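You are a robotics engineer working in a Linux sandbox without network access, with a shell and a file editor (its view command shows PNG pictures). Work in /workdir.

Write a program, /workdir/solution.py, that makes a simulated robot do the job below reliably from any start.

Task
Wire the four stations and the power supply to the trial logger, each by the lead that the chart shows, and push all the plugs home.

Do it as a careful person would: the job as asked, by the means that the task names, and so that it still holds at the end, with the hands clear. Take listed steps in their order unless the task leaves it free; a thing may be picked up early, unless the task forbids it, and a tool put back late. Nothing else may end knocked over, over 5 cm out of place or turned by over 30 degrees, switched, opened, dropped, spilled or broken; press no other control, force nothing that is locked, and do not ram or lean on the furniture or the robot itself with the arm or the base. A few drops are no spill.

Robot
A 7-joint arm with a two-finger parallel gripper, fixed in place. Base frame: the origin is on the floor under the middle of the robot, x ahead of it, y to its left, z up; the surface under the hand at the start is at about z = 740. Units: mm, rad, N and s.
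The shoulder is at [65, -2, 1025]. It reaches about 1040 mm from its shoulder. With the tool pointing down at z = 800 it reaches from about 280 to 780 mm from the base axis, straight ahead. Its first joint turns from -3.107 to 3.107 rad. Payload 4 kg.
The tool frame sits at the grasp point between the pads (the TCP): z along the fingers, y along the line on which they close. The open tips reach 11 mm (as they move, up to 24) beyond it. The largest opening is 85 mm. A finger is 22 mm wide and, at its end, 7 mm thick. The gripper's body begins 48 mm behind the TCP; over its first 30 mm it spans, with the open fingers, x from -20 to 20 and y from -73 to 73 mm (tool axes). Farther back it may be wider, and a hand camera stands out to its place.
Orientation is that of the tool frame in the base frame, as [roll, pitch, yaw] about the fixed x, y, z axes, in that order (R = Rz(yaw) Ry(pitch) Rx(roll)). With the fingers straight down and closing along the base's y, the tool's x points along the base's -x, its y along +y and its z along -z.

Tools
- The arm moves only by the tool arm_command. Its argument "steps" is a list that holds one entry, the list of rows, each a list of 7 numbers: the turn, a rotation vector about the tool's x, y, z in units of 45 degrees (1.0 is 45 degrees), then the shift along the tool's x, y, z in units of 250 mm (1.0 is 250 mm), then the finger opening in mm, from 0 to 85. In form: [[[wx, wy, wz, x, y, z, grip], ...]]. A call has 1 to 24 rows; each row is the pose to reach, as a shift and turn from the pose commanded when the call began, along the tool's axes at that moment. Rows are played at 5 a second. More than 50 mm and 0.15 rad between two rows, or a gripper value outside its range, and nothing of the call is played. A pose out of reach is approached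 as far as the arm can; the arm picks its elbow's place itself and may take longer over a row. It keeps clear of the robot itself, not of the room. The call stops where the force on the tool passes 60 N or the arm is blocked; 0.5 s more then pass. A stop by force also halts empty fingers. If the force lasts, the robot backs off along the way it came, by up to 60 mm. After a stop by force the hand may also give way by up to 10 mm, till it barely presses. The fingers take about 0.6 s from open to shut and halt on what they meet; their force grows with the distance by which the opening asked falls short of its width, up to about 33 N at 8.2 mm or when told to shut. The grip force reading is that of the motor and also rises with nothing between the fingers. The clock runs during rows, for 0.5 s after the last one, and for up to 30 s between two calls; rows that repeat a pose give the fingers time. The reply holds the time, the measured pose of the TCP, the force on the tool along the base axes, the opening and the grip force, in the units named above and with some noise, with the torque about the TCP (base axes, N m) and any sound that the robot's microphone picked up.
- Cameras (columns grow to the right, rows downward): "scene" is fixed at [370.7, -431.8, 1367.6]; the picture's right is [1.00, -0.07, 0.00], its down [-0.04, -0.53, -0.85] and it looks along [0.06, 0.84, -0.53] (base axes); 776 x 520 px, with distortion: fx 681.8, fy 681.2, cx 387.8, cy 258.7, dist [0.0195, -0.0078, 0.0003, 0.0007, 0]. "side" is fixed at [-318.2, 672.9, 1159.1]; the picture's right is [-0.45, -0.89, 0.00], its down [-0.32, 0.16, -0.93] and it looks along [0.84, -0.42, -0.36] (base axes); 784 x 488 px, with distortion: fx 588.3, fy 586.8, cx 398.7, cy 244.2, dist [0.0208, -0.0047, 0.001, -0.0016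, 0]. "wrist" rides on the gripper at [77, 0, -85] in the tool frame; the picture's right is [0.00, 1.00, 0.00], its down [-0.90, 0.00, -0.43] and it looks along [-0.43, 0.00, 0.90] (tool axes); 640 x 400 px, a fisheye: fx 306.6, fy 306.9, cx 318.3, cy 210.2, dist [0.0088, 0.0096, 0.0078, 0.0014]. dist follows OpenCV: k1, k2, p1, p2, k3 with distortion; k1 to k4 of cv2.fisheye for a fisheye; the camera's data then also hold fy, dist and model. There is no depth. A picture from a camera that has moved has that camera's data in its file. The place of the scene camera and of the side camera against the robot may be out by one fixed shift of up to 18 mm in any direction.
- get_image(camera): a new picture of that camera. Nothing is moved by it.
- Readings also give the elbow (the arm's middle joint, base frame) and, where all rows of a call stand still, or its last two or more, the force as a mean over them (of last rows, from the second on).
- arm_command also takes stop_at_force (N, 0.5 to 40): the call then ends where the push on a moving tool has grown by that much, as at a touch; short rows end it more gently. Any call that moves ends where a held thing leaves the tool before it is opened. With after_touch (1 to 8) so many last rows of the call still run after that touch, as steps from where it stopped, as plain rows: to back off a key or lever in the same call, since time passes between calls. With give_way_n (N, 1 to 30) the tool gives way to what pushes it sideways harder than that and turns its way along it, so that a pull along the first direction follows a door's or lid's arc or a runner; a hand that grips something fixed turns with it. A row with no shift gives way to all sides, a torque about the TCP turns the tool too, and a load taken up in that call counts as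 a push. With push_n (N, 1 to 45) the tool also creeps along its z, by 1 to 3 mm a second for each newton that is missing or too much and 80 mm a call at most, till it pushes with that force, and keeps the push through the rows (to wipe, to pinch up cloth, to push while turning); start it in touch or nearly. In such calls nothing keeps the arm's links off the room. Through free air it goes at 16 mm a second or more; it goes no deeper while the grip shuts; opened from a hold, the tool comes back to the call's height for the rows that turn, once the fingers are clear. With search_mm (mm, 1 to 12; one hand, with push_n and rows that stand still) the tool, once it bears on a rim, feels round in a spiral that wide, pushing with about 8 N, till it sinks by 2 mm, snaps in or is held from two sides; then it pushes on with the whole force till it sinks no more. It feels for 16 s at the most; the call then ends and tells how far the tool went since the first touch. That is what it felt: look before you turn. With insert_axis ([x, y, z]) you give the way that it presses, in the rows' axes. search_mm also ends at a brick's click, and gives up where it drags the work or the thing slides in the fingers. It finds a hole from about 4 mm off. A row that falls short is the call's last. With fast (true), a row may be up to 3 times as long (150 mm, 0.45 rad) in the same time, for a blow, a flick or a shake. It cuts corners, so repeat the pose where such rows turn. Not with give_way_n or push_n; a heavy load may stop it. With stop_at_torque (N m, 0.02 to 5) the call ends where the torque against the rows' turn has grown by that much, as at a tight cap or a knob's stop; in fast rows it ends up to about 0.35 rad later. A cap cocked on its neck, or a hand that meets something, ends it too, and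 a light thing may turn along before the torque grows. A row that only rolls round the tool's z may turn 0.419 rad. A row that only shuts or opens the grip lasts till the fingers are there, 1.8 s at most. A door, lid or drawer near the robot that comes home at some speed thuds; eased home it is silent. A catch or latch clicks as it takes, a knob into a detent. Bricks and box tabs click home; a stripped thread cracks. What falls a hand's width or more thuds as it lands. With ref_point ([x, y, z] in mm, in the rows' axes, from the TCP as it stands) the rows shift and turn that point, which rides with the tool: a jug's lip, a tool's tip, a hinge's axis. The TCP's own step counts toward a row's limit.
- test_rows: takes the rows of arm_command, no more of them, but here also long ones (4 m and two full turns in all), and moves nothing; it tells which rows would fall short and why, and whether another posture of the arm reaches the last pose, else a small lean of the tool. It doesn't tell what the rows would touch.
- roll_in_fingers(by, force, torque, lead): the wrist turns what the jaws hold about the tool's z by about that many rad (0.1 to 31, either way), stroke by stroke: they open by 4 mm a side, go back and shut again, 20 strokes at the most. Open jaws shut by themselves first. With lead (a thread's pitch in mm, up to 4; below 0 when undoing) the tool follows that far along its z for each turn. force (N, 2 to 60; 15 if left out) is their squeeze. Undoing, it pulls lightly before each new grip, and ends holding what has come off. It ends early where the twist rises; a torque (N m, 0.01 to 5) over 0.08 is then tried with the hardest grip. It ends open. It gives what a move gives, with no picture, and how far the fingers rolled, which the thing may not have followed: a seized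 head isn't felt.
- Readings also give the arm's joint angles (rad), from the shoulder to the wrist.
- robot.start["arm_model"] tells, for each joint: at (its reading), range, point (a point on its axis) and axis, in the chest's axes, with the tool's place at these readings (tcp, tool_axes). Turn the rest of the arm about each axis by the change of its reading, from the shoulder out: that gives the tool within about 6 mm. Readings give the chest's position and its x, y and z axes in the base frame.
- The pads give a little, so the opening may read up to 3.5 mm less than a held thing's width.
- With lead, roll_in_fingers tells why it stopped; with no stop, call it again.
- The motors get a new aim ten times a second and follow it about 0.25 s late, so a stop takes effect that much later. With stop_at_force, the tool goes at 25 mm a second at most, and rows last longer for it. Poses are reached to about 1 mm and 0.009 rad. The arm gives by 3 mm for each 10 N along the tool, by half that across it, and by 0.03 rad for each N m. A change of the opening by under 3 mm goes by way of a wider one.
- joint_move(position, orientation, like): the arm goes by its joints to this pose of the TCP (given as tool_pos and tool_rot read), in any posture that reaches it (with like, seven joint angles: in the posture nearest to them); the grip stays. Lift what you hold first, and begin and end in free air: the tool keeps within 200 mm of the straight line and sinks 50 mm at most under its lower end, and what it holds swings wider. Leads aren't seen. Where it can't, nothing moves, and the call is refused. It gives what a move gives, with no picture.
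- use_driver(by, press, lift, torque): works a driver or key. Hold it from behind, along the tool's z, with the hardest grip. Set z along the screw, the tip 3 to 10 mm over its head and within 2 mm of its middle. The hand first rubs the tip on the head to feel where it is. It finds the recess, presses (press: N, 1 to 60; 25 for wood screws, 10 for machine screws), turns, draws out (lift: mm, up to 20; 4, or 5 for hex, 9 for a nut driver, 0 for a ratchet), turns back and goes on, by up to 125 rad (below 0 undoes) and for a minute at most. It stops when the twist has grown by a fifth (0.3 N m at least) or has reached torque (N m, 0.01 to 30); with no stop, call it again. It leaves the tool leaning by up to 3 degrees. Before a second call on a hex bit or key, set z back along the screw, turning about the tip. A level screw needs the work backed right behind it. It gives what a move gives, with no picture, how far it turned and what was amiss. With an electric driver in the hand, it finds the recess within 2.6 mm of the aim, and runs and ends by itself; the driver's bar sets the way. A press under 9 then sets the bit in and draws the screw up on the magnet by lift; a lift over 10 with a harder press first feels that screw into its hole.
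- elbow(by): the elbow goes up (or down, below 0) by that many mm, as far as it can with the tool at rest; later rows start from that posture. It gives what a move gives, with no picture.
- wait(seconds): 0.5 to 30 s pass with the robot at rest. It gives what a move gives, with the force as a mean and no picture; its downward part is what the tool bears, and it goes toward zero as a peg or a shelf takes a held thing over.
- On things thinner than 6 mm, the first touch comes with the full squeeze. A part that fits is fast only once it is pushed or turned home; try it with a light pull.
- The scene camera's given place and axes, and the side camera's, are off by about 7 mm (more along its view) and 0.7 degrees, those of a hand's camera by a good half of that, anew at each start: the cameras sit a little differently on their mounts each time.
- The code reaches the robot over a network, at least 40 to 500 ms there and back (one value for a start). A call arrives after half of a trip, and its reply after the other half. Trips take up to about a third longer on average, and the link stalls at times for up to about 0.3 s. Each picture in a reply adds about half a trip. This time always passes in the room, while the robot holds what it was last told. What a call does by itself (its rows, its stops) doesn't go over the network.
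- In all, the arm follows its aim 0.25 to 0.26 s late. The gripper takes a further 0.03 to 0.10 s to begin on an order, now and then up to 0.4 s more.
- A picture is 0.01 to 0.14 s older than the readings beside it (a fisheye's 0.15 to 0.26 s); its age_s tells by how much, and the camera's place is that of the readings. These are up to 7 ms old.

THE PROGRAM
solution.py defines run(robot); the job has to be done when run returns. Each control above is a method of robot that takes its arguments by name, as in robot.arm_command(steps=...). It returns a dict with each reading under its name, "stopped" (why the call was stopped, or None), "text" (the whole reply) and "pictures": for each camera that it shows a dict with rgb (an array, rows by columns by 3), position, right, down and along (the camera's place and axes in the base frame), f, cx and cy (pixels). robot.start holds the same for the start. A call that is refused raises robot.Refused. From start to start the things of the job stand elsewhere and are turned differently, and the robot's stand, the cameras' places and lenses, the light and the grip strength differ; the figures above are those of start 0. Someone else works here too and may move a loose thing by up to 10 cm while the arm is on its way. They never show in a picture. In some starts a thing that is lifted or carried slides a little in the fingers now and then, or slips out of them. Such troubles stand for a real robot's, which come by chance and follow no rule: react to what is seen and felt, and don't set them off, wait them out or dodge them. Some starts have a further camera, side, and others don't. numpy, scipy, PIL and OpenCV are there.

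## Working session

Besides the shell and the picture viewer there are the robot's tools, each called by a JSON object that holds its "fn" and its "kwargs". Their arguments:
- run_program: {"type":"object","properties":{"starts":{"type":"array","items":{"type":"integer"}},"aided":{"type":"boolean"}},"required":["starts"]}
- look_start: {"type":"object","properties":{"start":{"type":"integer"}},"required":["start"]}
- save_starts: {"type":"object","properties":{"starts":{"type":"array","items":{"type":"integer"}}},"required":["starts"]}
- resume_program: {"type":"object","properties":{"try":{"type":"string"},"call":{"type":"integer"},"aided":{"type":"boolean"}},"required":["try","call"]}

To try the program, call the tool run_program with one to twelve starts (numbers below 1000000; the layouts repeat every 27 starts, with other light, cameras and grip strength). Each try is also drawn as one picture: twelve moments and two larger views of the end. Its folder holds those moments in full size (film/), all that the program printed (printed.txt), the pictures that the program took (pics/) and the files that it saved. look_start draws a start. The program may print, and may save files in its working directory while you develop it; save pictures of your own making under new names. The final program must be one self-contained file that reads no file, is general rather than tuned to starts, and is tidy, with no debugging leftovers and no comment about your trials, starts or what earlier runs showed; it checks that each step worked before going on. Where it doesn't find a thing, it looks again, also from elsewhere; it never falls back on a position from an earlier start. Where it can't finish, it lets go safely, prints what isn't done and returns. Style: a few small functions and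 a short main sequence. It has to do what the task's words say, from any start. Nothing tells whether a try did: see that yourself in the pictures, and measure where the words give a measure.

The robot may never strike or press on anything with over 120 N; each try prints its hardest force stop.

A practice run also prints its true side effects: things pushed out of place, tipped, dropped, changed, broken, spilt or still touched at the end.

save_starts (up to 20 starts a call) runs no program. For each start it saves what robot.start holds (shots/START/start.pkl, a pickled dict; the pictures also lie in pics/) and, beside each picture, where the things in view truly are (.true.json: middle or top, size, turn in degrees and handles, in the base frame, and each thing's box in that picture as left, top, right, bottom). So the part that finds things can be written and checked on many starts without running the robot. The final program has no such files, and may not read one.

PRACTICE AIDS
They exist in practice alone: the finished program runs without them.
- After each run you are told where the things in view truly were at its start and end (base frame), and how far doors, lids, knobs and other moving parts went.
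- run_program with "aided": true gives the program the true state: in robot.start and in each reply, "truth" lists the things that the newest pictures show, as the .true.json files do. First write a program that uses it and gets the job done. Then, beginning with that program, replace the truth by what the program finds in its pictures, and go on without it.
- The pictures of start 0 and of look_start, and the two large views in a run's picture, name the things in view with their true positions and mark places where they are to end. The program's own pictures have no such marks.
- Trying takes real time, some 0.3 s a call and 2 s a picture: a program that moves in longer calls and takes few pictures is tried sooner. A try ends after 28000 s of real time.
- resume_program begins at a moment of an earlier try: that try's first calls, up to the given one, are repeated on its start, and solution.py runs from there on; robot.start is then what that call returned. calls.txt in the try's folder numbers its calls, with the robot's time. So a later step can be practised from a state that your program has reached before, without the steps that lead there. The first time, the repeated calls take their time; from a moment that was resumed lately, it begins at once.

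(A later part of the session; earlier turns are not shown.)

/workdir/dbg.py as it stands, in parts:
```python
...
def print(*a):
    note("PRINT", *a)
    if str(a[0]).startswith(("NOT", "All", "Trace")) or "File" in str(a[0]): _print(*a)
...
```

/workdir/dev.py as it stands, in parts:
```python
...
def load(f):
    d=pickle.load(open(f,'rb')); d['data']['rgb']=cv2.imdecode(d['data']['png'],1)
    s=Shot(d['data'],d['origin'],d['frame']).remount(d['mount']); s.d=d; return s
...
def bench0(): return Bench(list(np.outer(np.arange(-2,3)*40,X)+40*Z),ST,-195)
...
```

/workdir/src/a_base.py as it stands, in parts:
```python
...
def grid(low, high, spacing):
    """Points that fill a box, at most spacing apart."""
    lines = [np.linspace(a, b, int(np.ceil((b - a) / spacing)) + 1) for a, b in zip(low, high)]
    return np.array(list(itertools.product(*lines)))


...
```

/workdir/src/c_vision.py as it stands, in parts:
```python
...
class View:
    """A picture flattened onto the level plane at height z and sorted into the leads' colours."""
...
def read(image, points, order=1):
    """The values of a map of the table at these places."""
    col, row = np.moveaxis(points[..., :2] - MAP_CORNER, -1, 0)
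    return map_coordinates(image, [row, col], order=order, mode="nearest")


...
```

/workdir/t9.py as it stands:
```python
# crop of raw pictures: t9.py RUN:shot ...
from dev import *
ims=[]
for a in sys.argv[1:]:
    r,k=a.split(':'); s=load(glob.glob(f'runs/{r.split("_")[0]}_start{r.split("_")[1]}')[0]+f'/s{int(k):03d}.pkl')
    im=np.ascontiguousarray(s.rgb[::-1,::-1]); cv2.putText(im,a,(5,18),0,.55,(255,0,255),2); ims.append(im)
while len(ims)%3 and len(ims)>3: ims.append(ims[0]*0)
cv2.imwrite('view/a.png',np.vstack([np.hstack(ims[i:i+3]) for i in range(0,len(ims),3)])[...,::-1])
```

View /workdir/view/a.png

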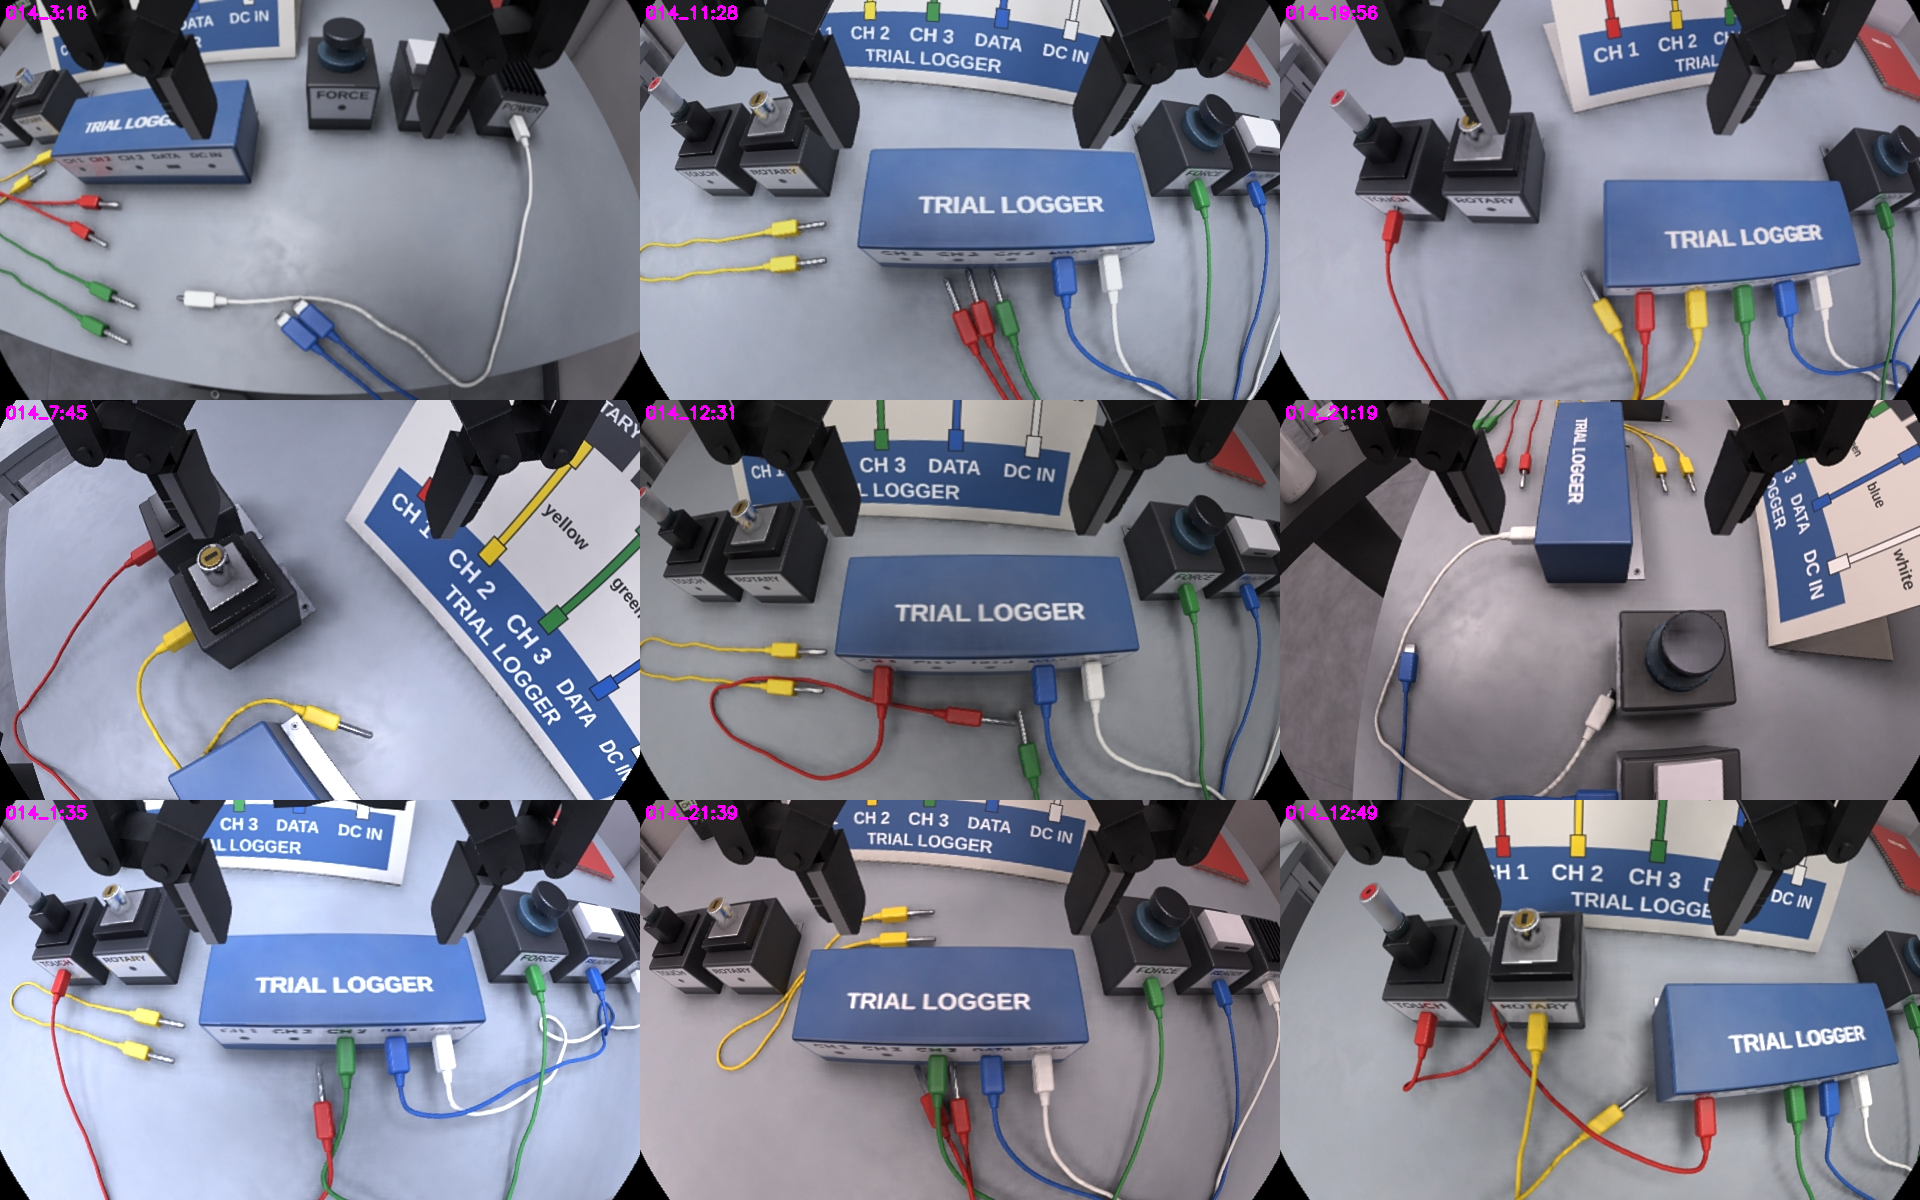

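```bash
cd /workdir && python3 t9.py 014_11:23 014_11:24 014_11:25 014_21:26 014_21:27 014_21:30 014_1:23 014_1:24 014_1:26 && python3 sm.py runs/014_start11 225 272
```

```text
REPOSE travel<pick t240 p[-0.1 -99.6 270.2] a[89.8 15.1 0.2] F[-0.3 0.3 -1.1] gap 85.0 
move<go<travel<pick t243 p[-77.4 -149.5 105.3] a[-2.4 14.9 0. ] F[-0.8 0.6 -0.1] gap 21.8 
move<pick t246 p[-76.5 -149.2 41.7] a[-3. 14.9 -0. ] F[-0.3 0.8 0.7] gap 21.8 
move<settle<pick t247 p[-77.1 -148.5 42.9] a[-3. 14.9 -0. ] F[0.2 -0.1 0.5] gap 21.8 
move<pick t249 p[-75.7 -149. 26.3] a[-2.4 15. -0. ] F[0.2 -0.6 0.5] gap 21.8 
set_grip<pick t250 p[-75.9 -148.9 26.5] a[-2.4 15. -0. ] F[0. 0.2 0.3] gap 14.0 
move<go<carry t251 p[-75.3 -149.6 80.7] a[-2.6 15. -0. ] F[0.1 -0.6 -0.1] gap 14.0 
move<go<carry t255 p[198.7 2.2 81. ] a[89.7 15. -0.1] F[-0.3 -0. -0.6] gap 14.0 
move t256 p[200.5 0.6 60.4] a[90.2 15.1 -0. ] F[1.1 0.7 0. ] gap 14.0 
move<settle t257 p[199.7 1.2 59.5] a[90.1 14.7 0.3] F[-0.7 -0.8 -0.5] gap 14.0 
move<push_home t259 p[200.2 19.4 59.3] a[90.2 15. 0. ] F[0. -0.7 -0.2] gap 14.0 
push_home t260 p[199.5 35. 59.6] a[90.2 14.9 -0.1] F[-0.7 -2.6 0.5] gap 14.0 
move<push_home t262 p[199.8 47.5 59.8] a[90.2 14.4 -0.3] F[-4.7 -19.7 4.7] gap 14.0 snap 
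set_grip<let_go t264 p[199.8 47.4 59.8] a[90.2 14.4 -0.3] F[0.1 -0. -0.1] gap 20.7 
move<let_go t266 p[200.5 55.8 105.3] a[90.2 14.9 -0.3] F[-0.4 -0.1 -0.2] gap 20.7 
PRINT green plug is home in FORCE
move<go<travel<look t266 p[198.8 54.1 143.5] a[90.2 15. 0.2] F[-0.1 -0.6 -0.7] gap 84.8 
move<go<travel<look t268 p[172.3 -75. 232. ] a[89.9 0.4 -0.2] F[-0.2 -0.5 0. ] gap 84.8 
SHOT 26 look<find_loose
move<go<travel<look t272 p[-170. -74.4 229. ] a[89.9 -0.3 -0. ] F[-0.2 -0.8 0.8] gap 84.8 
SHOT 27 look<find_loose
LOOSE r(-34,-50,110,0.61) r(-19,-43,106,0.58) y(-205,-4,12,0.90) y(-211,31,12,0.90) g(-1,-43,109,0.82) -> red TOUCH
```

View /workdir/view/a.png

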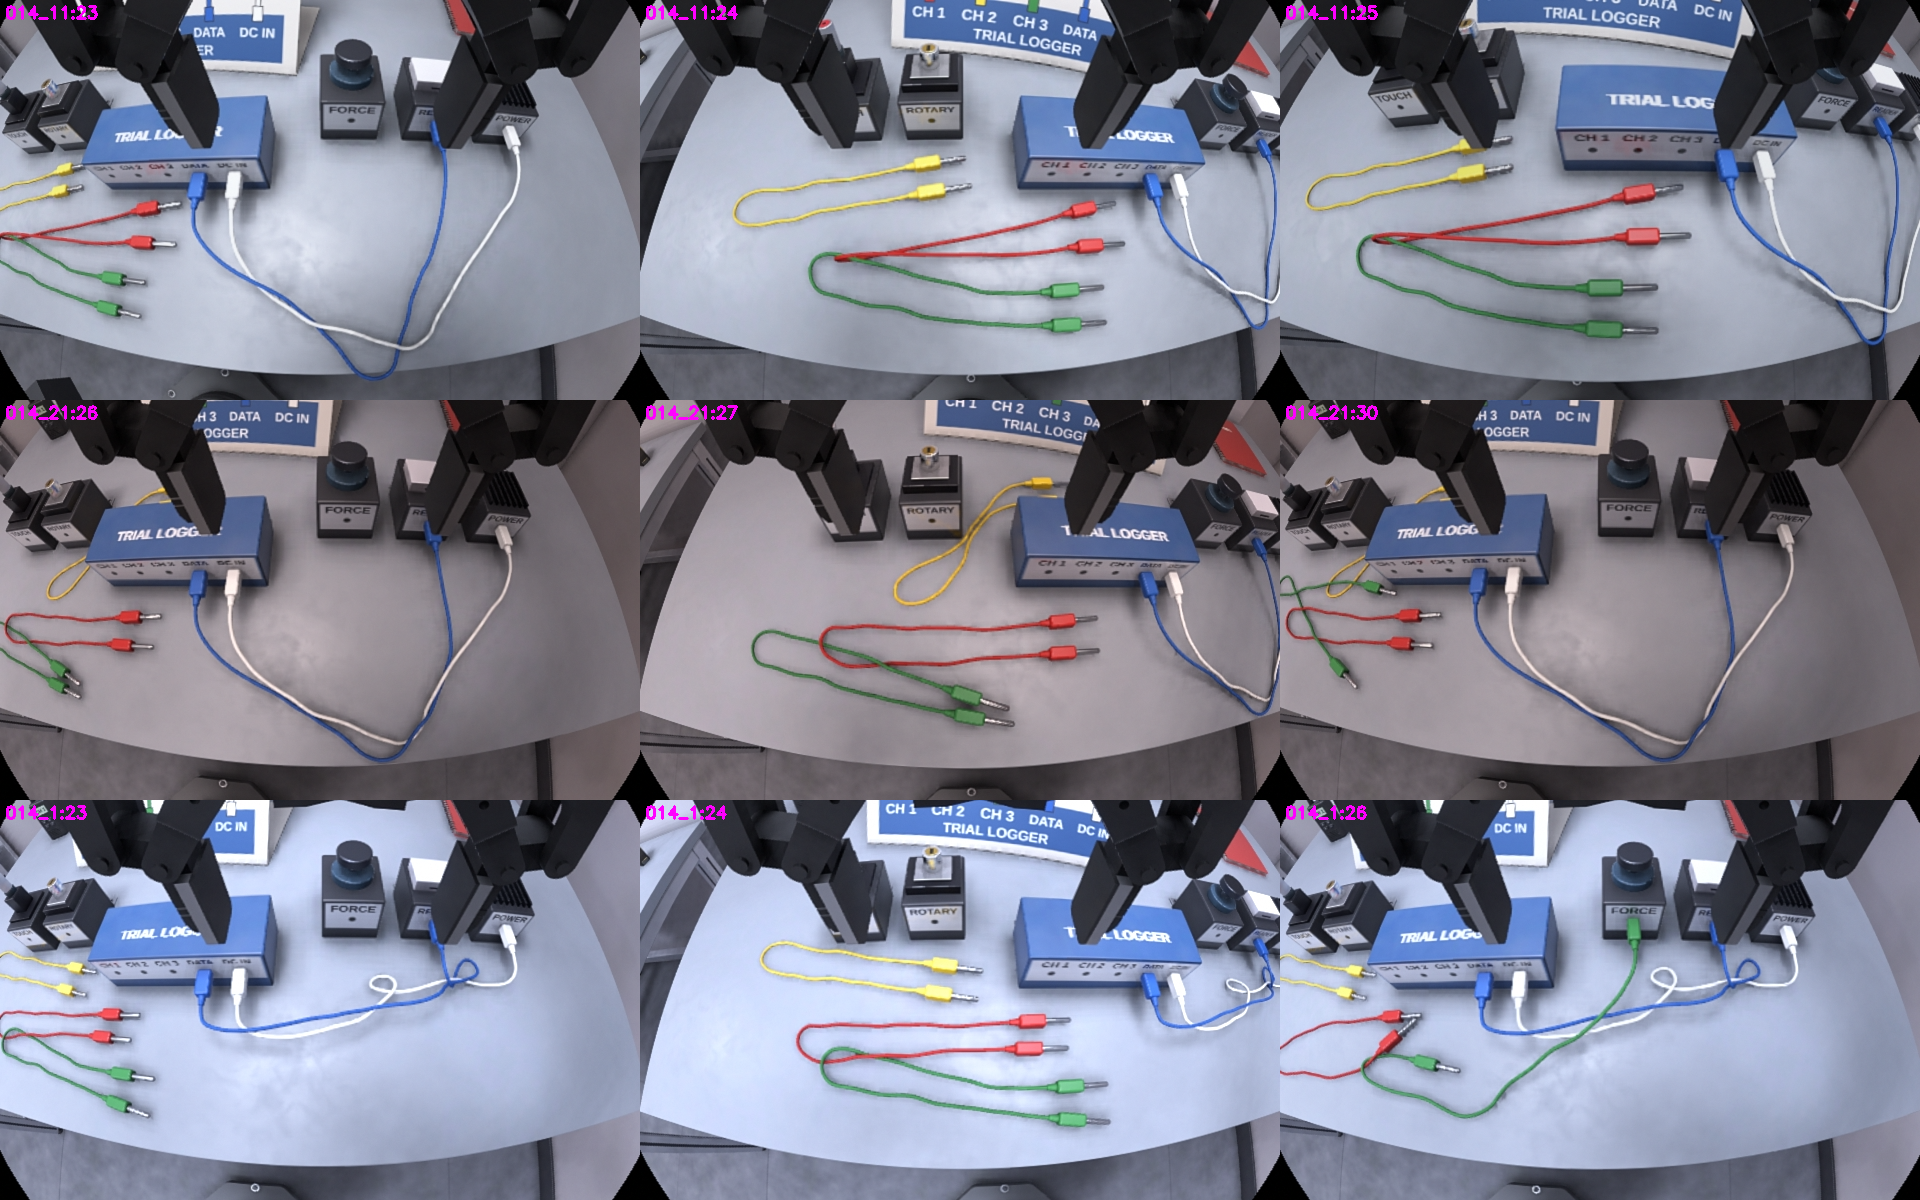

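```bash
cd /workdir && python3 sm.py runs/014_start12 305 335; echo; python3 sm.py runs/014_start12 385 415; echo; python3 sm.py runs/014_start12 716 752; echo; python3 sm.py runs/014_start1 375 440; echo; python3 sm.py runs/014_start21 412 432
```

```text
move<go<travel<look t305 p[-18.7 32.1 185.4] a[90.2 -0.1 0. ] F[-0.3 0.6 0.9] gap 85.1 
SHOT 31 look<inspect<inspect
INSPECT red [-20. -35.5 7. ] -9 0.89 cable 50 err 
GRIP [-251.7 -22.8 25. ] [19.7 2. 0. ] [-235. 0. 26.2] False
move<go<travel<pick t310 p[-252.2 -22.4 102.2] a[19.4 2.3 -0.1] F[0.4 -0.2 -0.2] gap 16.1 
move<pick<bring_out t313 p[-251.2 -22.8 42.3] a[20.2 2. 0.2] F[1.3 0.3 -0.7] gap 16.1 
move<settle<pick t314 p[-252.5 -22.7 41.6] a[19.7 1.8 -0.2] F[0.8 0.2 0.2] gap 16.1 
move<settle<pick t315 p[-251.7 -23. 40.6] a[19.8 2. 0.2] F[0.3 0.3 -0.5] gap 16.1 
move<pick<bring_out t317 p[-251.9 -23.4 25.2] a[19.8 2. 0.3] F[0.1 0.8 0.5] gap 16.1 
set_grip<pick<bring_out t318 p[-251.9 -23.3 25.6] a[19.8 2. 0.2] F[-0. 0. -0.] gap 3.7 
move<go<carry<put_down t320 p[-244. -22.6 280.9] a[19.6 2.7 0.7] F[7.6 -0.4 -11.1] gap 3.4 
PRINT will try again: the hand was stopped on its way
set_grip<let_go t323 p[-239.9 -23.1 278.2] a[19.5 3.6 1.2] F[0.3 0.2 -0.5] gap 10.3 thud 
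move<let_go t324 p[-250.4 -24.9 307.1] a[19.6 1.8 -0. ] F[0.3 1.1 0.7] gap 10.3 
move<go<travel<look t327 p[-169.8 -74.2 228.8] a[90.1 -0.2 0. ] F[-0.5 0.4 -0.4] gap 85.4 
SHOT 32 look<find_loose
move<go<travel<look t332 p[169.6 -76.6 233. ] a[89.7 0.4 0.1] F[0.6 0.5 0.3] gap 85.4 
SHOT 33 look<find_loose
LOOSE r(-223,-22,-164,0.88) y(-187,13,16,0.90) y(-203,48,8,0.80) g(34,-75,98,0.86) -> green CH 3
move<go<travel<look t335 p[36.3 -3.8 182.6] a[90.1 -0.1 0.3] F[0.8 -0.2 0.5] gap 85.4 
SHOT 34 look<inspect<inspect
INSPECT green [33.5 -73.8 7. ] 100 0.91 cable 36 err 
GRIP [32.3 -82. 28.6] [100.1 15. 7. ] [-1.9 -0. 23. ] False

move<pick t386 p[-217.2 -22.2 39.5] a[-164.2 14.9 -0.3] F[-0.3 -0.8 -0.4] gap 20.9 
move<settle<pick t387 p[-216.1 -19.7 43.3] a[-164.3 15.1 0.3] F[0.1 -1.1 0.8] gap 20.9 
move<settle<pick t388 p[-216.8 -20.4 42.9] a[-164.2 15.1 0.2] F[0.1 -0.7 0.2] gap 20.9 
move<pick t389 p[-217.1 -20. 26.8] a[-163.7 15. -0.2] F[-0.2 1.6 0.4] gap 20.9 
set_grip<pick t391 p[-217. -19.9 26.9] a[-163.7 15. -0.3] F[0.2 -0.3 -0.1] gap 13.6 
move<go<carry t392 p[-217.2 -20.5 113.7] a[-163.7 15. -0.3] F[0.3 0.7 0. ] gap 13.6 
move<go<carry t396 p[-259.5 -10.4 111.8] a[-37.1 15. -0.5] F[0.6 1.3 0.1] gap 13.6 
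move<go<carry t400 p[-306.7 -0.5 111.2] a[89.9 15. 0. ] F[0.4 0.3 -0.4] gap 13.6 
move t403 p[-305.9 -2.5 59.1] a[90.3 15. -0. ] F[0. -0.4 0.4] gap 13.6 
move<settle t404 p[-304.3 -1.1 60.1] a[89.8 14.9 -0. ] F[0.3 -0.7 0. ] gap 13.6 
move<settle t405 p[-306.9 -1. 61. ] a[89.8 14.9 0.1] F[0.3 0.6 -0.3] gap 13.6 
move<push_home t407 p[-304.9 17.2 59.9] a[90.3 15.2 -0.3] F[-0.7 -0.3 -0.1] gap 13.6 
push_home t408 p[-304.9 32.7 60.1] a[90.2 15.1 -0.2] F[1. -2.4 0.9] gap 13.6 
move<push_home t410 p[-304.9 45.1 60.3] a[90.3 14.2 0.1] F[5.6 -19.1 4.3] gap 13.6 snap 
set_grip<let_go t412 p[-304.9 45.1 60.3] a[90.3 14.3 0.1] F[0.1 -0.1 0.2] gap 20.8 
move<let_go t414 p[-304.1 53.8 104.5] a[90.3 14.8 -0. ] F[0.6 0. -0.1] gap 20.8 
PRINT red plug is home in TOUCH
move<go<travel<look t415 p[-304.7 54. 146. ] a[90.3 15.3 -0.3] F[-0.1 -0.6 -0.6] gap 85.1 

move<go<travel<look t716 p[-338.2 19.8 231.4] a[90.2 0.2 0.4] F[0.4 0.5 0.4] gap 85.1 
SHOT 68 look<find_loose
LOOSE r(-302,44,88,0.61) -> red TOUCH
move<go<travel<look t720 p[-246.1 83.9 182.6] a[35. -0.2 0.2] F[0.2 -1.1 0. ] gap 85.1 
SHOT 69 look<inspect<inspect
INSPECT red [-304.8 47.3 7. ] 90 0.81 cable 7 err 
GRIP [-304.8 40.1 26.6] [89.9 15. 0. ] [-1.9 -0. 20.8] False
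move<go<travel<pick t723 p[-246.5 83.6 194.6] a[35. -0.2 0.1] F[0.9 0.1 0.1] gap 21.5 
move<go<travel<pick t726 p[-305.1 40.3 194.8] a[89.6 14.7 0. ] F[-0.2 -0.1 -0.9] gap 21.5 
move<pick t733 p[-302.8 39.6 42.4] a[90.1 15.1 -0.3] F[-0.1 -0.2 0.2] gap 21.5 
move<settle<pick t734 p[-305.9 39.5 42.6] a[89.9 15.1 0.3] F[0.4 -0.2 -1.2] gap 21.5 
move<settle<pick t735 p[-305.2 41.1 43.1] a[89.9 15.2 0.2] F[1. -0.3 1. ] gap 21.5 
move<pick t736 p[-305.3 40.5 26.3] a[90. 14.8 -0.1] F[-0.4 -0.4 0.3] gap 21.5 
set_grip<pick t738 p[-305. 40.5 26.5] a[90. 14.9 -0.1] F[0.2 -0.4 0.1] gap 13.2 
move<go<carry t740 p[-308.6 48.7 173.2] a[90.2 17.2 -1.1] F[0.5 0.2 0.9] gap 0.0 STOP 5: the held thing left the tool; the commanded pose is now the m
PRINT will try again: the hand was stopped on its way
set_grip<let_go t741 p[-308.1 47. 170.6] a[90.2 17. -1. ] F[-0.2 0.2 0.1] gap 7.9 
move<let_go t742 p[-308.1 47.7 189.7] a[90.1 17. -1. ] F[-0.2 -0.1 -0.1] gap 7.9 
move<go<travel<look t744 p[-171. -76.6 231.6] a[90.1 -0. -0.1] F[-0.2 0.4 1.2] gap 85.0 
SHOT 70 look<find_loose
move<go<travel<look t748 p[171.3 -75.5 229.7] a[90.1 -0.1 -0.1] F[0.6 0.9 1.6] gap 85.0 
SHOT 71 look<find_loose
move<go<travel<look t752 p[-30.5 112. 228.7] a[-0.3 0.4 0.2] F[-0.4 0.7 -1.1] gap 85.0 
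SHOT 72 look<find_loose

move<go<travel<look t375 p[-6. 15.5 187.5] a[90. 0.1 0.1] F[0.5 0.2 -0.5] gap 85.1 
SHOT 38 look<inspect<inspect
INSPECT red [-9.8 -59.2 7. ] 77 0.87 cable 50 err 
GRIP [-15.4 -72.1 28.6] [77.3 15. 7. ] [-7.7 0. 24.6] False
move<go<travel<pick t380 p[-16.1 -75. 102.9] a[77.2 14.8 7.2] F[-0.3 0.8 0.1] gap 20.8 
move<pick t382 p[-16.5 -70. 43.2] a[77.2 15.1 6.8] F[1.1 0.1 0.7] gap 20.8 
move<settle<pick t383 p[-14.9 -71.8 46.1] a[77.2 14.9 7.2] F[0.2 0.6 -0.2] gap 20.8 
move<settle<pick t384 p[-15.5 -72.8 44.3] a[77.2 15. 6.8] F[-0.6 -0.5 -0.6] gap 20.8 
move<pick t385 p[-14.6 -71.7 28.6] a[77.2 15.1 6.8] F[-0.3 0. -0.6] gap 20.8 
set_grip<pick t387 p[-14.4 -71.8 28.9] a[77.2 15.1 6.8] F[0.3 0.2 0.5] gap 14.4 
move<go<carry t388 p[-16.3 -74.9 87.9] a[77.3 14.5 6.7] F[2.1 2. -10.5] gap 13.7 
move<go<carry t389 p[-82.5 -70. 102.3] a[90.1 15.7 1.4] F[-0.5 0.1 -0.5] gap 0.0 STOP 2: the held thing left the tool; the commanded pose is now the m
PRINT will try again: the hand was stopped on its way
set_grip<let_go t390 p[-82.3 -70. 101.5] a[90.2 15.7 1.2] F[-0. 0.2 -0.1] gap 8.0 
move<let_go t391 p[-81.7 -70.2 122.3] a[90.2 15.7 1.2] F[-0.6 -0.1 0.4] gap 8.0 
move<go<travel<look t393 p[-168.9 -74.2 229.6] a[90.2 0.2 0.2] F[0.2 -0.2 -0.2] gap 85.2 
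SHOT 39 look<find_loose
move<go<travel<look t397 p[167.9 -76.8 227. ] a[90.2 -0.1 -0.3] F[-0.2 -1.2 0.6] gap 85.2 
SHOT 40 look<find_loose
LOOSE r(-38,-49,91,0.84) y(-200,-7,-8,0.88) y(-195,28,-8,0.88) -> red CH 1
move<go<travel<look t400 p[-35.6 22. 183.3] a[89.5 -0.3 0.3] F[1.2 0.1 -1.2] gap 85.2 
SHOT 41 look<inspect<inspect
INSPECT red [-40.6 -50.8 7. ] 87 0.85 cable 50 err 
GRIP [-41.1 -60.9 27. ] [87.3 22. 0. ] [-1.9 -0. 22.3] False
move<go<travel<pick t404 p[-43.6 -63.2 107.5] a[87.6 22.3 0. ] F[-0.4 -1. -0.1] gap 20.9 
move<pick t407 p[-39.7 -59.6 43.3] a[87.4 21.9 -0.3] F[-0.8 -0.1 0.5] gap 20.9 
move<settle<pick t408 p[-41. -61. 42.2] a[87.4 21.9 -0.3] F[-0.6 -0.1 -0.1] gap 20.9 
move<pick t409 p[-41.4 -59.9 27.4] a[87.4 22.3 0.1] F[0. 0.7 -0.1] gap 20.9 
set_grip<pick t410 p[-41.5 -59.8 27.6] a[87.4 22. 0.5] F[0. 0.2 0.1] gap 14.4 
move<go<carry t411 p[-41. -60. 82.7] a[87.5 22. 0.5] F[1. -0.3 -1.1] gap 14.4 
move<go<carry t412 p[-79.9 -67.5 81.9] a[89.7 22.3 0.2] F[-0.4 0.5 -0.3] gap 14.4 
move t414 p[-80.5 -70.1 60.3] a[89.8 21.9 -0.3] F[0.3 0.1 0.6] gap 14.4 
move<settle t414 p[-79.8 -69.3 61.5] a[90.4 21.9 -0.2] F[0.1 -0.2 -0.8] gap 14.4 
move<settle t415 p[-80.8 -68.6 60.3] a[90. 22.3 0.1] F[0.4 0.4 0.1] gap 14.4 
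move<push_home t418 p[-80. -51.8 60. ] a[89.8 21.9 0.4] F[-1.1 -1.7 0.1] gap 14.4 STOP 7: force; the commanded pos
push_home t423 p[-80.8 -42.4 64.1] a[89.7 20.7 0.6] F[0.7 -8.2 1.8] gap 14.4 [5.8, 7.3, 3.8] STOP 3: it sank and bears again, or is held from two side
move<push_home t424 p[-81. -41.5 62.3] a[89.7 19.9 0.7] F[0.3 -0.3 -3.6] gap 14.4 STOP 6: force; the commanded pos
move<push_home t425 p[-80.9 -41.9 61.8] a[89.8 20.7 0.7] F[-1.3 4.9 -7.1] gap 14.4 
move<push_home t426 p[-80.8 -43.1 61.9] a[89.7 20.4 0.7] F[0.8 -2.8 -2.4] gap 14.4 STOP 3: force; the commanded pos
set_grip<let_go t428 p[-81.4 -42.6 64. ] a[89.7 20.4 0.7] F[0.5 -0.4 -0.5] gap 21.3 
move<let_go t429 p[-81. -43.2 105.7] a[89.7 20.4 0.7] F[-0.4 0.1 0.9] gap 21.3 
PRINT red plug is home in CH 1
move<go<travel<look t430 p[-169.8 -76.7 228.4] a[90. 0.1 -0.1] F[-0.1 0.6 -1. ] gap 85.0 
SHOT 42 look<find_loose
move<go<travel<look t435 p[169.8 -74.9 228.7] a[90.1 -0. -0.1] F[-0. -1. 0.8] gap 85.0 
SHOT 43 look<find_loose
LOOSE y(-200,-7,-8,0.87) y(-194,29,-8,0.87) -> yellow CH 2
move<go<travel<look t439 p[-202.3 62.6 186.4] a[89.9 -0.2 0.1] F[0.2 0.2 -0.1] gap 85.0 
SHOT 44 look<inspect<inspect
INSPECT yellow [-199.6 -7.5 7. ] -9 0.83 cable 50 err 
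GRIP [-206.8 -6.3 26.6] [-9.3 15. 0. ] [-1.9 -0. 20.8] False

move<go<travel<look t413 p[-76.6 130.6 208.4] a[-90.3 -0.4 -0.5] F[-0.6 0.6 0.5] gap 85.1 
move<go<travel<look t416 p[-124.6 151.2 184.9] a[-179.8 0.2 0. ] F[-0.4 -0.8 -0.3] gap 85.1 
SHOT 43 look<inspect<inspect
INSPECT yellow [-56. 164.9 7. ] 5 0.89 cable 50 err 
GRIP [-60.7 164.5 25.9] [4.9 8. 0. ] [-2. -0. 19.4] False
move<go<travel<pick t422 p[-90.6 157.1 142.7] a[-83.6 3.9 0.3] F[-0.4 -0.6 -0.6] gap 20.3 
move<go<travel<pick t422 p[-90.9 157.2 142.9] a[-83.7 3.9 0.3] F[-0.6 -0.3 -0.5] gap 20.3 
PRINT will try again: the hand was stopped on its way
set_grip<let_go t424 p[-90.9 157.1 142.8] a[-83.7 3.9 0.3] F[0.3 0.1 -0. ] gap 20.3 
move<let_go t425 p[-91.1 154.5 162. ] a[-83.7 3.6 0.3] F[0.6 -0.6 -0.5] gap 20.3 
move<go<travel<look t428 p[-130.1 42.9 197.5] a[3.4 1.7 0.5] F[-0.1 0.2 -0.4] gap 85.4 
move<go<travel<look t431 p[-170.5 -76.1 229.1] a[89.5 0.3 0.2] F[-0.4 0.1 -1.1] gap 85.4 
SHOT 44 look<find_loose
```

```bash
cd /workdir && python3 t9.py 014_12:61 014_12:62 014_7:96 014_7:93 014_1:41 014_1:44 014_1:54 014_12:40 014_12:43
```

```text
(no output)
```

View /workdir/view/a.png

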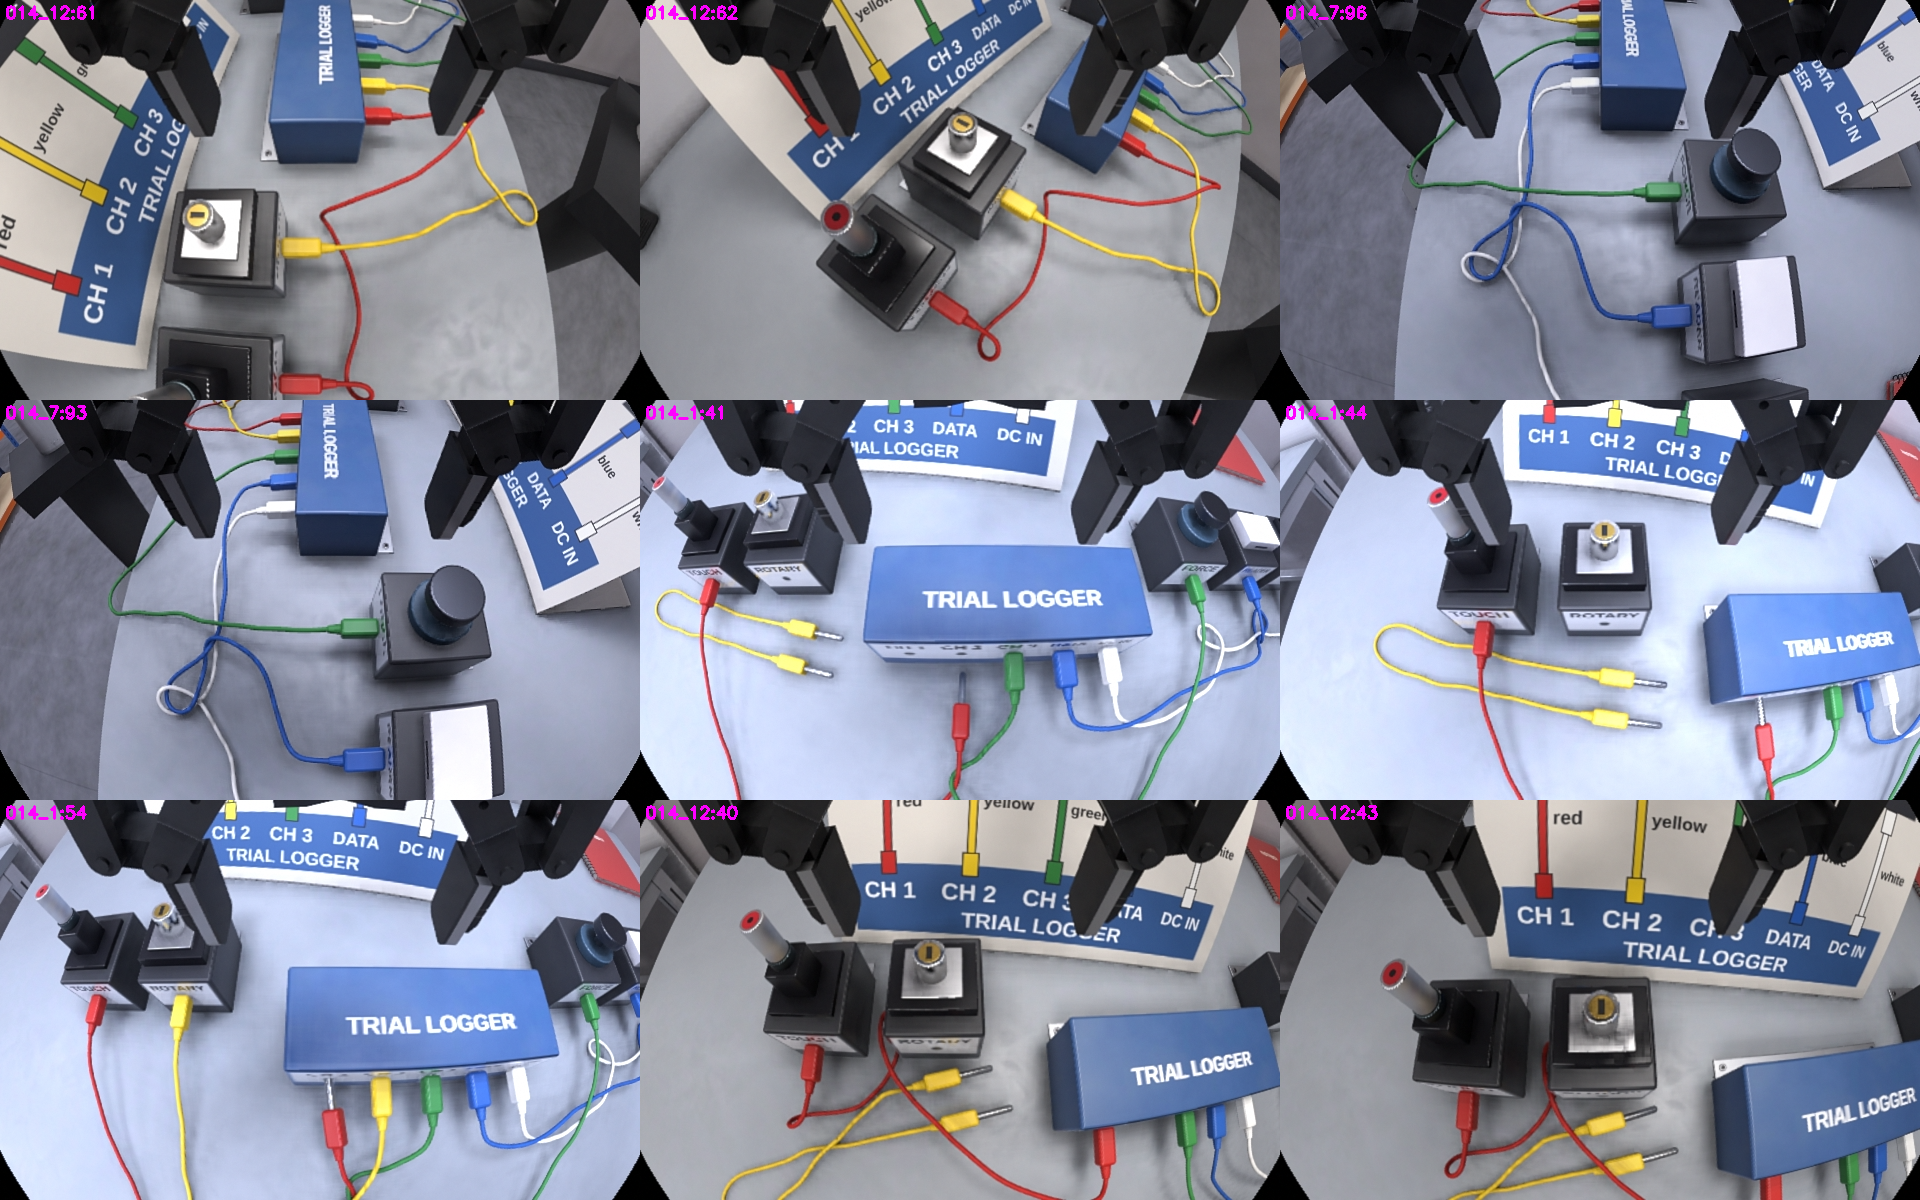

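```bash
cd /workdir && cat > t12.py <<'E'
import sys,re,glob,numpy as np
# insertions: depth reached against the front pose, snap or not
for R in sys.argv[1:]:
    L=open(R+'/log.txt').read().split('\n'); out=[]; cur=[]
    for i,l in enumerate(L):
        if 'push_home' in l.split(' ')[0]:
            if not cur: prev=L[i-1]
            cur.append(l)
        elif cur:
            P=lambda l:np.array(re.search(r' p\[([^]]*)\]',l)[1].split(),float)
            d=P(max(cur,key=lambda l:P(l)[1]))-P(prev); snap=any('snap' in c for c in cur)
            out.append(f"{d[1]:.0f}"+('' if snap else '!')+(f"({d[0]:.0f},{d[2]:.0f})" if max(abs(d[0]),abs(d[2]))>2.5 else '')+('r' if 'STOP' in cur[0] else '')); cur=[]
    print(R[5:],*out)
E
python3 t12.py runs/012* runs/014*; python3 - <<'E'
from dev import *
b=bench0()
for f in ('runs/014_start12/s062.pkl','runs/014_start12/s061.pkl'):
    s=load(f); v=View(s,b,40); k=b.sockets[0]
    patch = k.pos + grid((-14, -70, 0), (14, -16, 0), 0.5)
    print(s.pos,(read(v.masks['red'], patch).reshape(57, -1).sum(0) / 2)[::4])
E
```

```text
012_start11 27 27 46 46 45
012_start18 27 27 26 25 49 45 48 47 47 45 9!(1,8) 26 19!(1,6) 24 14!(-6,2) 25(1,3)
012_start19 27 26 45 45 43 45 44
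012_start21 24 26 25
012_start22 27 28 25 25 46 46 47 47 46 47
012_start24 26 26 46 46 29 45 44 46 46 17(2,3) 25!(-2,7) 26
012_start3 26 25 45 45 43 45 46 46
012_start7 26 27 26 26 46 46 46 46
014_start1 27 25 26 27 48 48 47 27! 47 47
014_start11 27 26 26 26 46 48 46
014_start12 29(3,0) 27 26 25 45 44 45 46 46 45
014_start19 26 26 26 26 44 44! 46 46 46
014_start21 26 24 26 26 46 46 46 46 46 46
014_start24 25 25 25 25 44 46 45 45 44 46
014_start3 24 45 25 44 44 45 46 46
014_start7 26 26 27(-1,3) 26 45 46 46 46 48 46
[-310.2   33.5  274. ] [ 0.   0.   8.8 11.4  5.   4.4  4.   4.7  4.9 12.7 26.5 17.3  4.4  4.   4.1  6.   6.2  6.9  8.   8.  11.9 14.  14.  14.  14.  14.  14.  14. ]
[-263.2   36.5  264.4] [ 0.   0.   3.9  5.   5.8  4.8  4.1  4.   4.   6.4 14.3 18.8  4.5  4.   4.   6.   6.4  7.3  8.   8.  12.4 14.  14.  14.  14.  14.  14.  14.1]
```

```bash
cd /workdir && grep -n -B9 -A1 "home in TOUCH" runs/014_start19/log.txt | cut -c1-260; grep -n -B7 "home in TOUCH" runs/014_start11/log.txt runs/014_start3/log.txt runs/014_start7/log.txt runs/014_start24/log.txt | grep push_home | cut -c1-200; grep -n "GRIP\|INSPECT" runs/014_start19/log.txt | sed -n 15,18p
```

```text
203-move<transfer<wire_next<wire_all t376 p[-303.6   -0.6   62.5] a[89.6 14.6  0. ] F[0.5 0.1 0.4] gap 14.2 q[ 0.7  1.3 -1.3  1.4  1.5  1.3  1.9]   
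204-move<settle<transfer<wire_next t377 p[-304.6   -0.4   62.1] a[90.3 15.1 -0.2] F[ 0.6 -0.6  0.4] gap 14.2 q[ 0.7  1.3 -1.3  1.4  1.5  1.3  1.9]   
205-move<push_home<transfer<wire_next t379 p[-306.1   16.7   61.5] a[90.  14.7  0.2] F[ 0.4 -1.  -2.2] gap 14.1 q[ 0.7  1.3 -1.3  1.3  1.5  1.3  1.9]   stopped in row 7: the force on the tool changed by as much as was asked; the commanded pos
206-push_home<transfer<wire_next<wire_all t385 p[-305.2   43.    62.3] a[89.9 12.6  1.5] F[ 2.  -6.4 -1.2] gap 14.1 q[ 0.8  1.3 -1.3  1.1  1.4  1.4  2.1]  [7.1, 7.5, 1.3] stopped in row 3: it sank and bears again, or is held from two sides; the commanded pose 
207-move<push_home<transfer<wire_next t387 p[-305.3   43.1   62.4] a[90.  12.4  1.7] F[ 1.5 -1.8  0.9] gap 14.1 q[ 0.8  1.3 -1.3  1.1  1.4  1.4  2.1]   stopped in row 4: the force on the tool changed by as much as was asked; the commanded pos
208-move<push_home<transfer<wire_next t388 p[-305.2   42.7   62.1] a[89.9 12.8  1.4] F[-0.9  2.3 -1.4] gap 14.1 q[ 0.8  1.3 -1.3  1.1  1.4  1.3  2.1]   
209-move<push_home<transfer<wire_next t389 p[-304.9   41.1   62.1] a[89.9 13.   1.4] F[ 1.3 -1.1 -0.5] gap 14.1 q[ 0.8  1.3 -1.3  1.1  1.4  1.3  2.1]   stopped in row 3: the force on the tool changed by as much as was asked; the commanded pos
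210-set_grip<let_go<transfer<wire_next t391 p[-305.    41.5   62.4] a[89.9 12.3  1.3] F[ 0.  -0.4  0. ] gap 20.7 q[ 0.8  1.3 -1.3  1.1  1.4  1.3  2.1]   
211-move<let_go<transfer<wire_next t392 p[-306.9   43.3  103. ] a[90.  12.3  1.3] F[-0.2 -0.8  0.3] gap 20.7 q[ 0.8  1.3 -1.3  1.1  1.4  1.4  2.1]   
212:PRINT red plug is home in TOUCH
213-move<go<travel<look t394 p[-167.9  -75.7  232.3] a[90.2  0.7 -0.1] F[-1.1 -1.   1.2] gap 85.2 q[ 0.4  1.  -1.5  1.3  1.   1.7  2.2]   
runs/014_start3/log.txt-143-move<push_home<transfer<wire_next t282 p[-305.5   17.4   60.8] a[89.8 14.6  0.2] F[ 0.9 -1.1 -1.5] gap 13.8 q[ 0.6  1.1 -1.   1.6  1.3  1.   1.9]   
runs/014_start3/log.txt-144-push_home<transfer<wire_next<wire_all t283 p[-305.    30.8   60.8] a[90.1 14.6  0.2] F[ 1.2 -2.4 -2.4] gap 13.8 q[ 0.6  1.1 -1.   1.5  1.3  1.   1.9]   
runs/014_start3/log.txt-145-move<push_home<transfer<wire_next t286 p[-305.4   43.7   61.2] a[90.1 14.   0.5] F[ 2.  -4.3  0.1] gap 13.8 q[ 0.7  1.1 -1.   1.4  1.2  1.1  2. ] snap  stopped in row 8: th
runs/014_start7/log.txt-191-move<push_home<transfer<wire_next t319 p[-305.2   16.4   64.3] a[90.1 14.8 -0.1] F[-1.3 -1.1 -1.5] gap 14.4 q[ 0.4  1.  -1.1  1.7 -1.9 -1.  -1.1]   
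runs/014_start7/log.txt-192-push_home<transfer<wire_next<wire_all t320 p[-305.2   30.1   64.2] a[90.2 14.7 -0.1] F[-1.1 -2.4 -2.3] gap 14.4 q[ 0.4  1.  -1.1  1.6 -1.9 -1.  -1.1]   
runs/014_start7/log.txt-193-move<push_home<transfer<wire_next t322 p[-305.3   43.8   64.5] a[90.3 14.2  0. ] F[  0.1 -18.3   2.2] gap 14.4 q[ 0.4  1.1 -1.1  1.6 -1.9 -1.  -1.1] snap  
runs/014_start24/log.txt-206-move<push_home<transfer<wire_next t351 p[-305.    19.    59.4] a[90.1 14.9  0.1] F[ 1.2 -1.2 -1.1] gap 13.9 q[ 0.6  1.2 -1.2  1.6 -1.7 -1.1 -1.3]   
runs/014_start24/log.txt-207-push_home<transfer<wire_next<wire_all t353 p[-304.8   32.6   59.5] a[89.9 14.7  0.1] F[ 2.3 -2.5 -2.2] gap 13.9 q[ 0.6  1.2 -1.2  1.5 -1.8 -1.2 -1.3]   
runs/014_start24/log.txt-208-move<push_home<transfer<wire_next t355 p[-304.9   45.7   59.7] a[90.1 14.2  0.4] F[  5.9 -20.2   2.2] gap 13.9 q[ 0.6  1.2 -1.2  1.4 -1.8 -1.2 -1.2] snap  
193:INSPECT red [-140.6  -38.1    7. ] -1 0.87 cable 50 err 
194:GRIP [-148.4  -40.6   28.6] [-1.1 15.  -7. ] [-1.9 -0.  23. ] False
220:INSPECT green [ -96.5 -114.6    7. ] 153 0.91 cable 50 err 
221:GRIP [ -90.1 -117.9   26.6] [152.8  15.    0. ] [-1.9  0.  20.8] True
```

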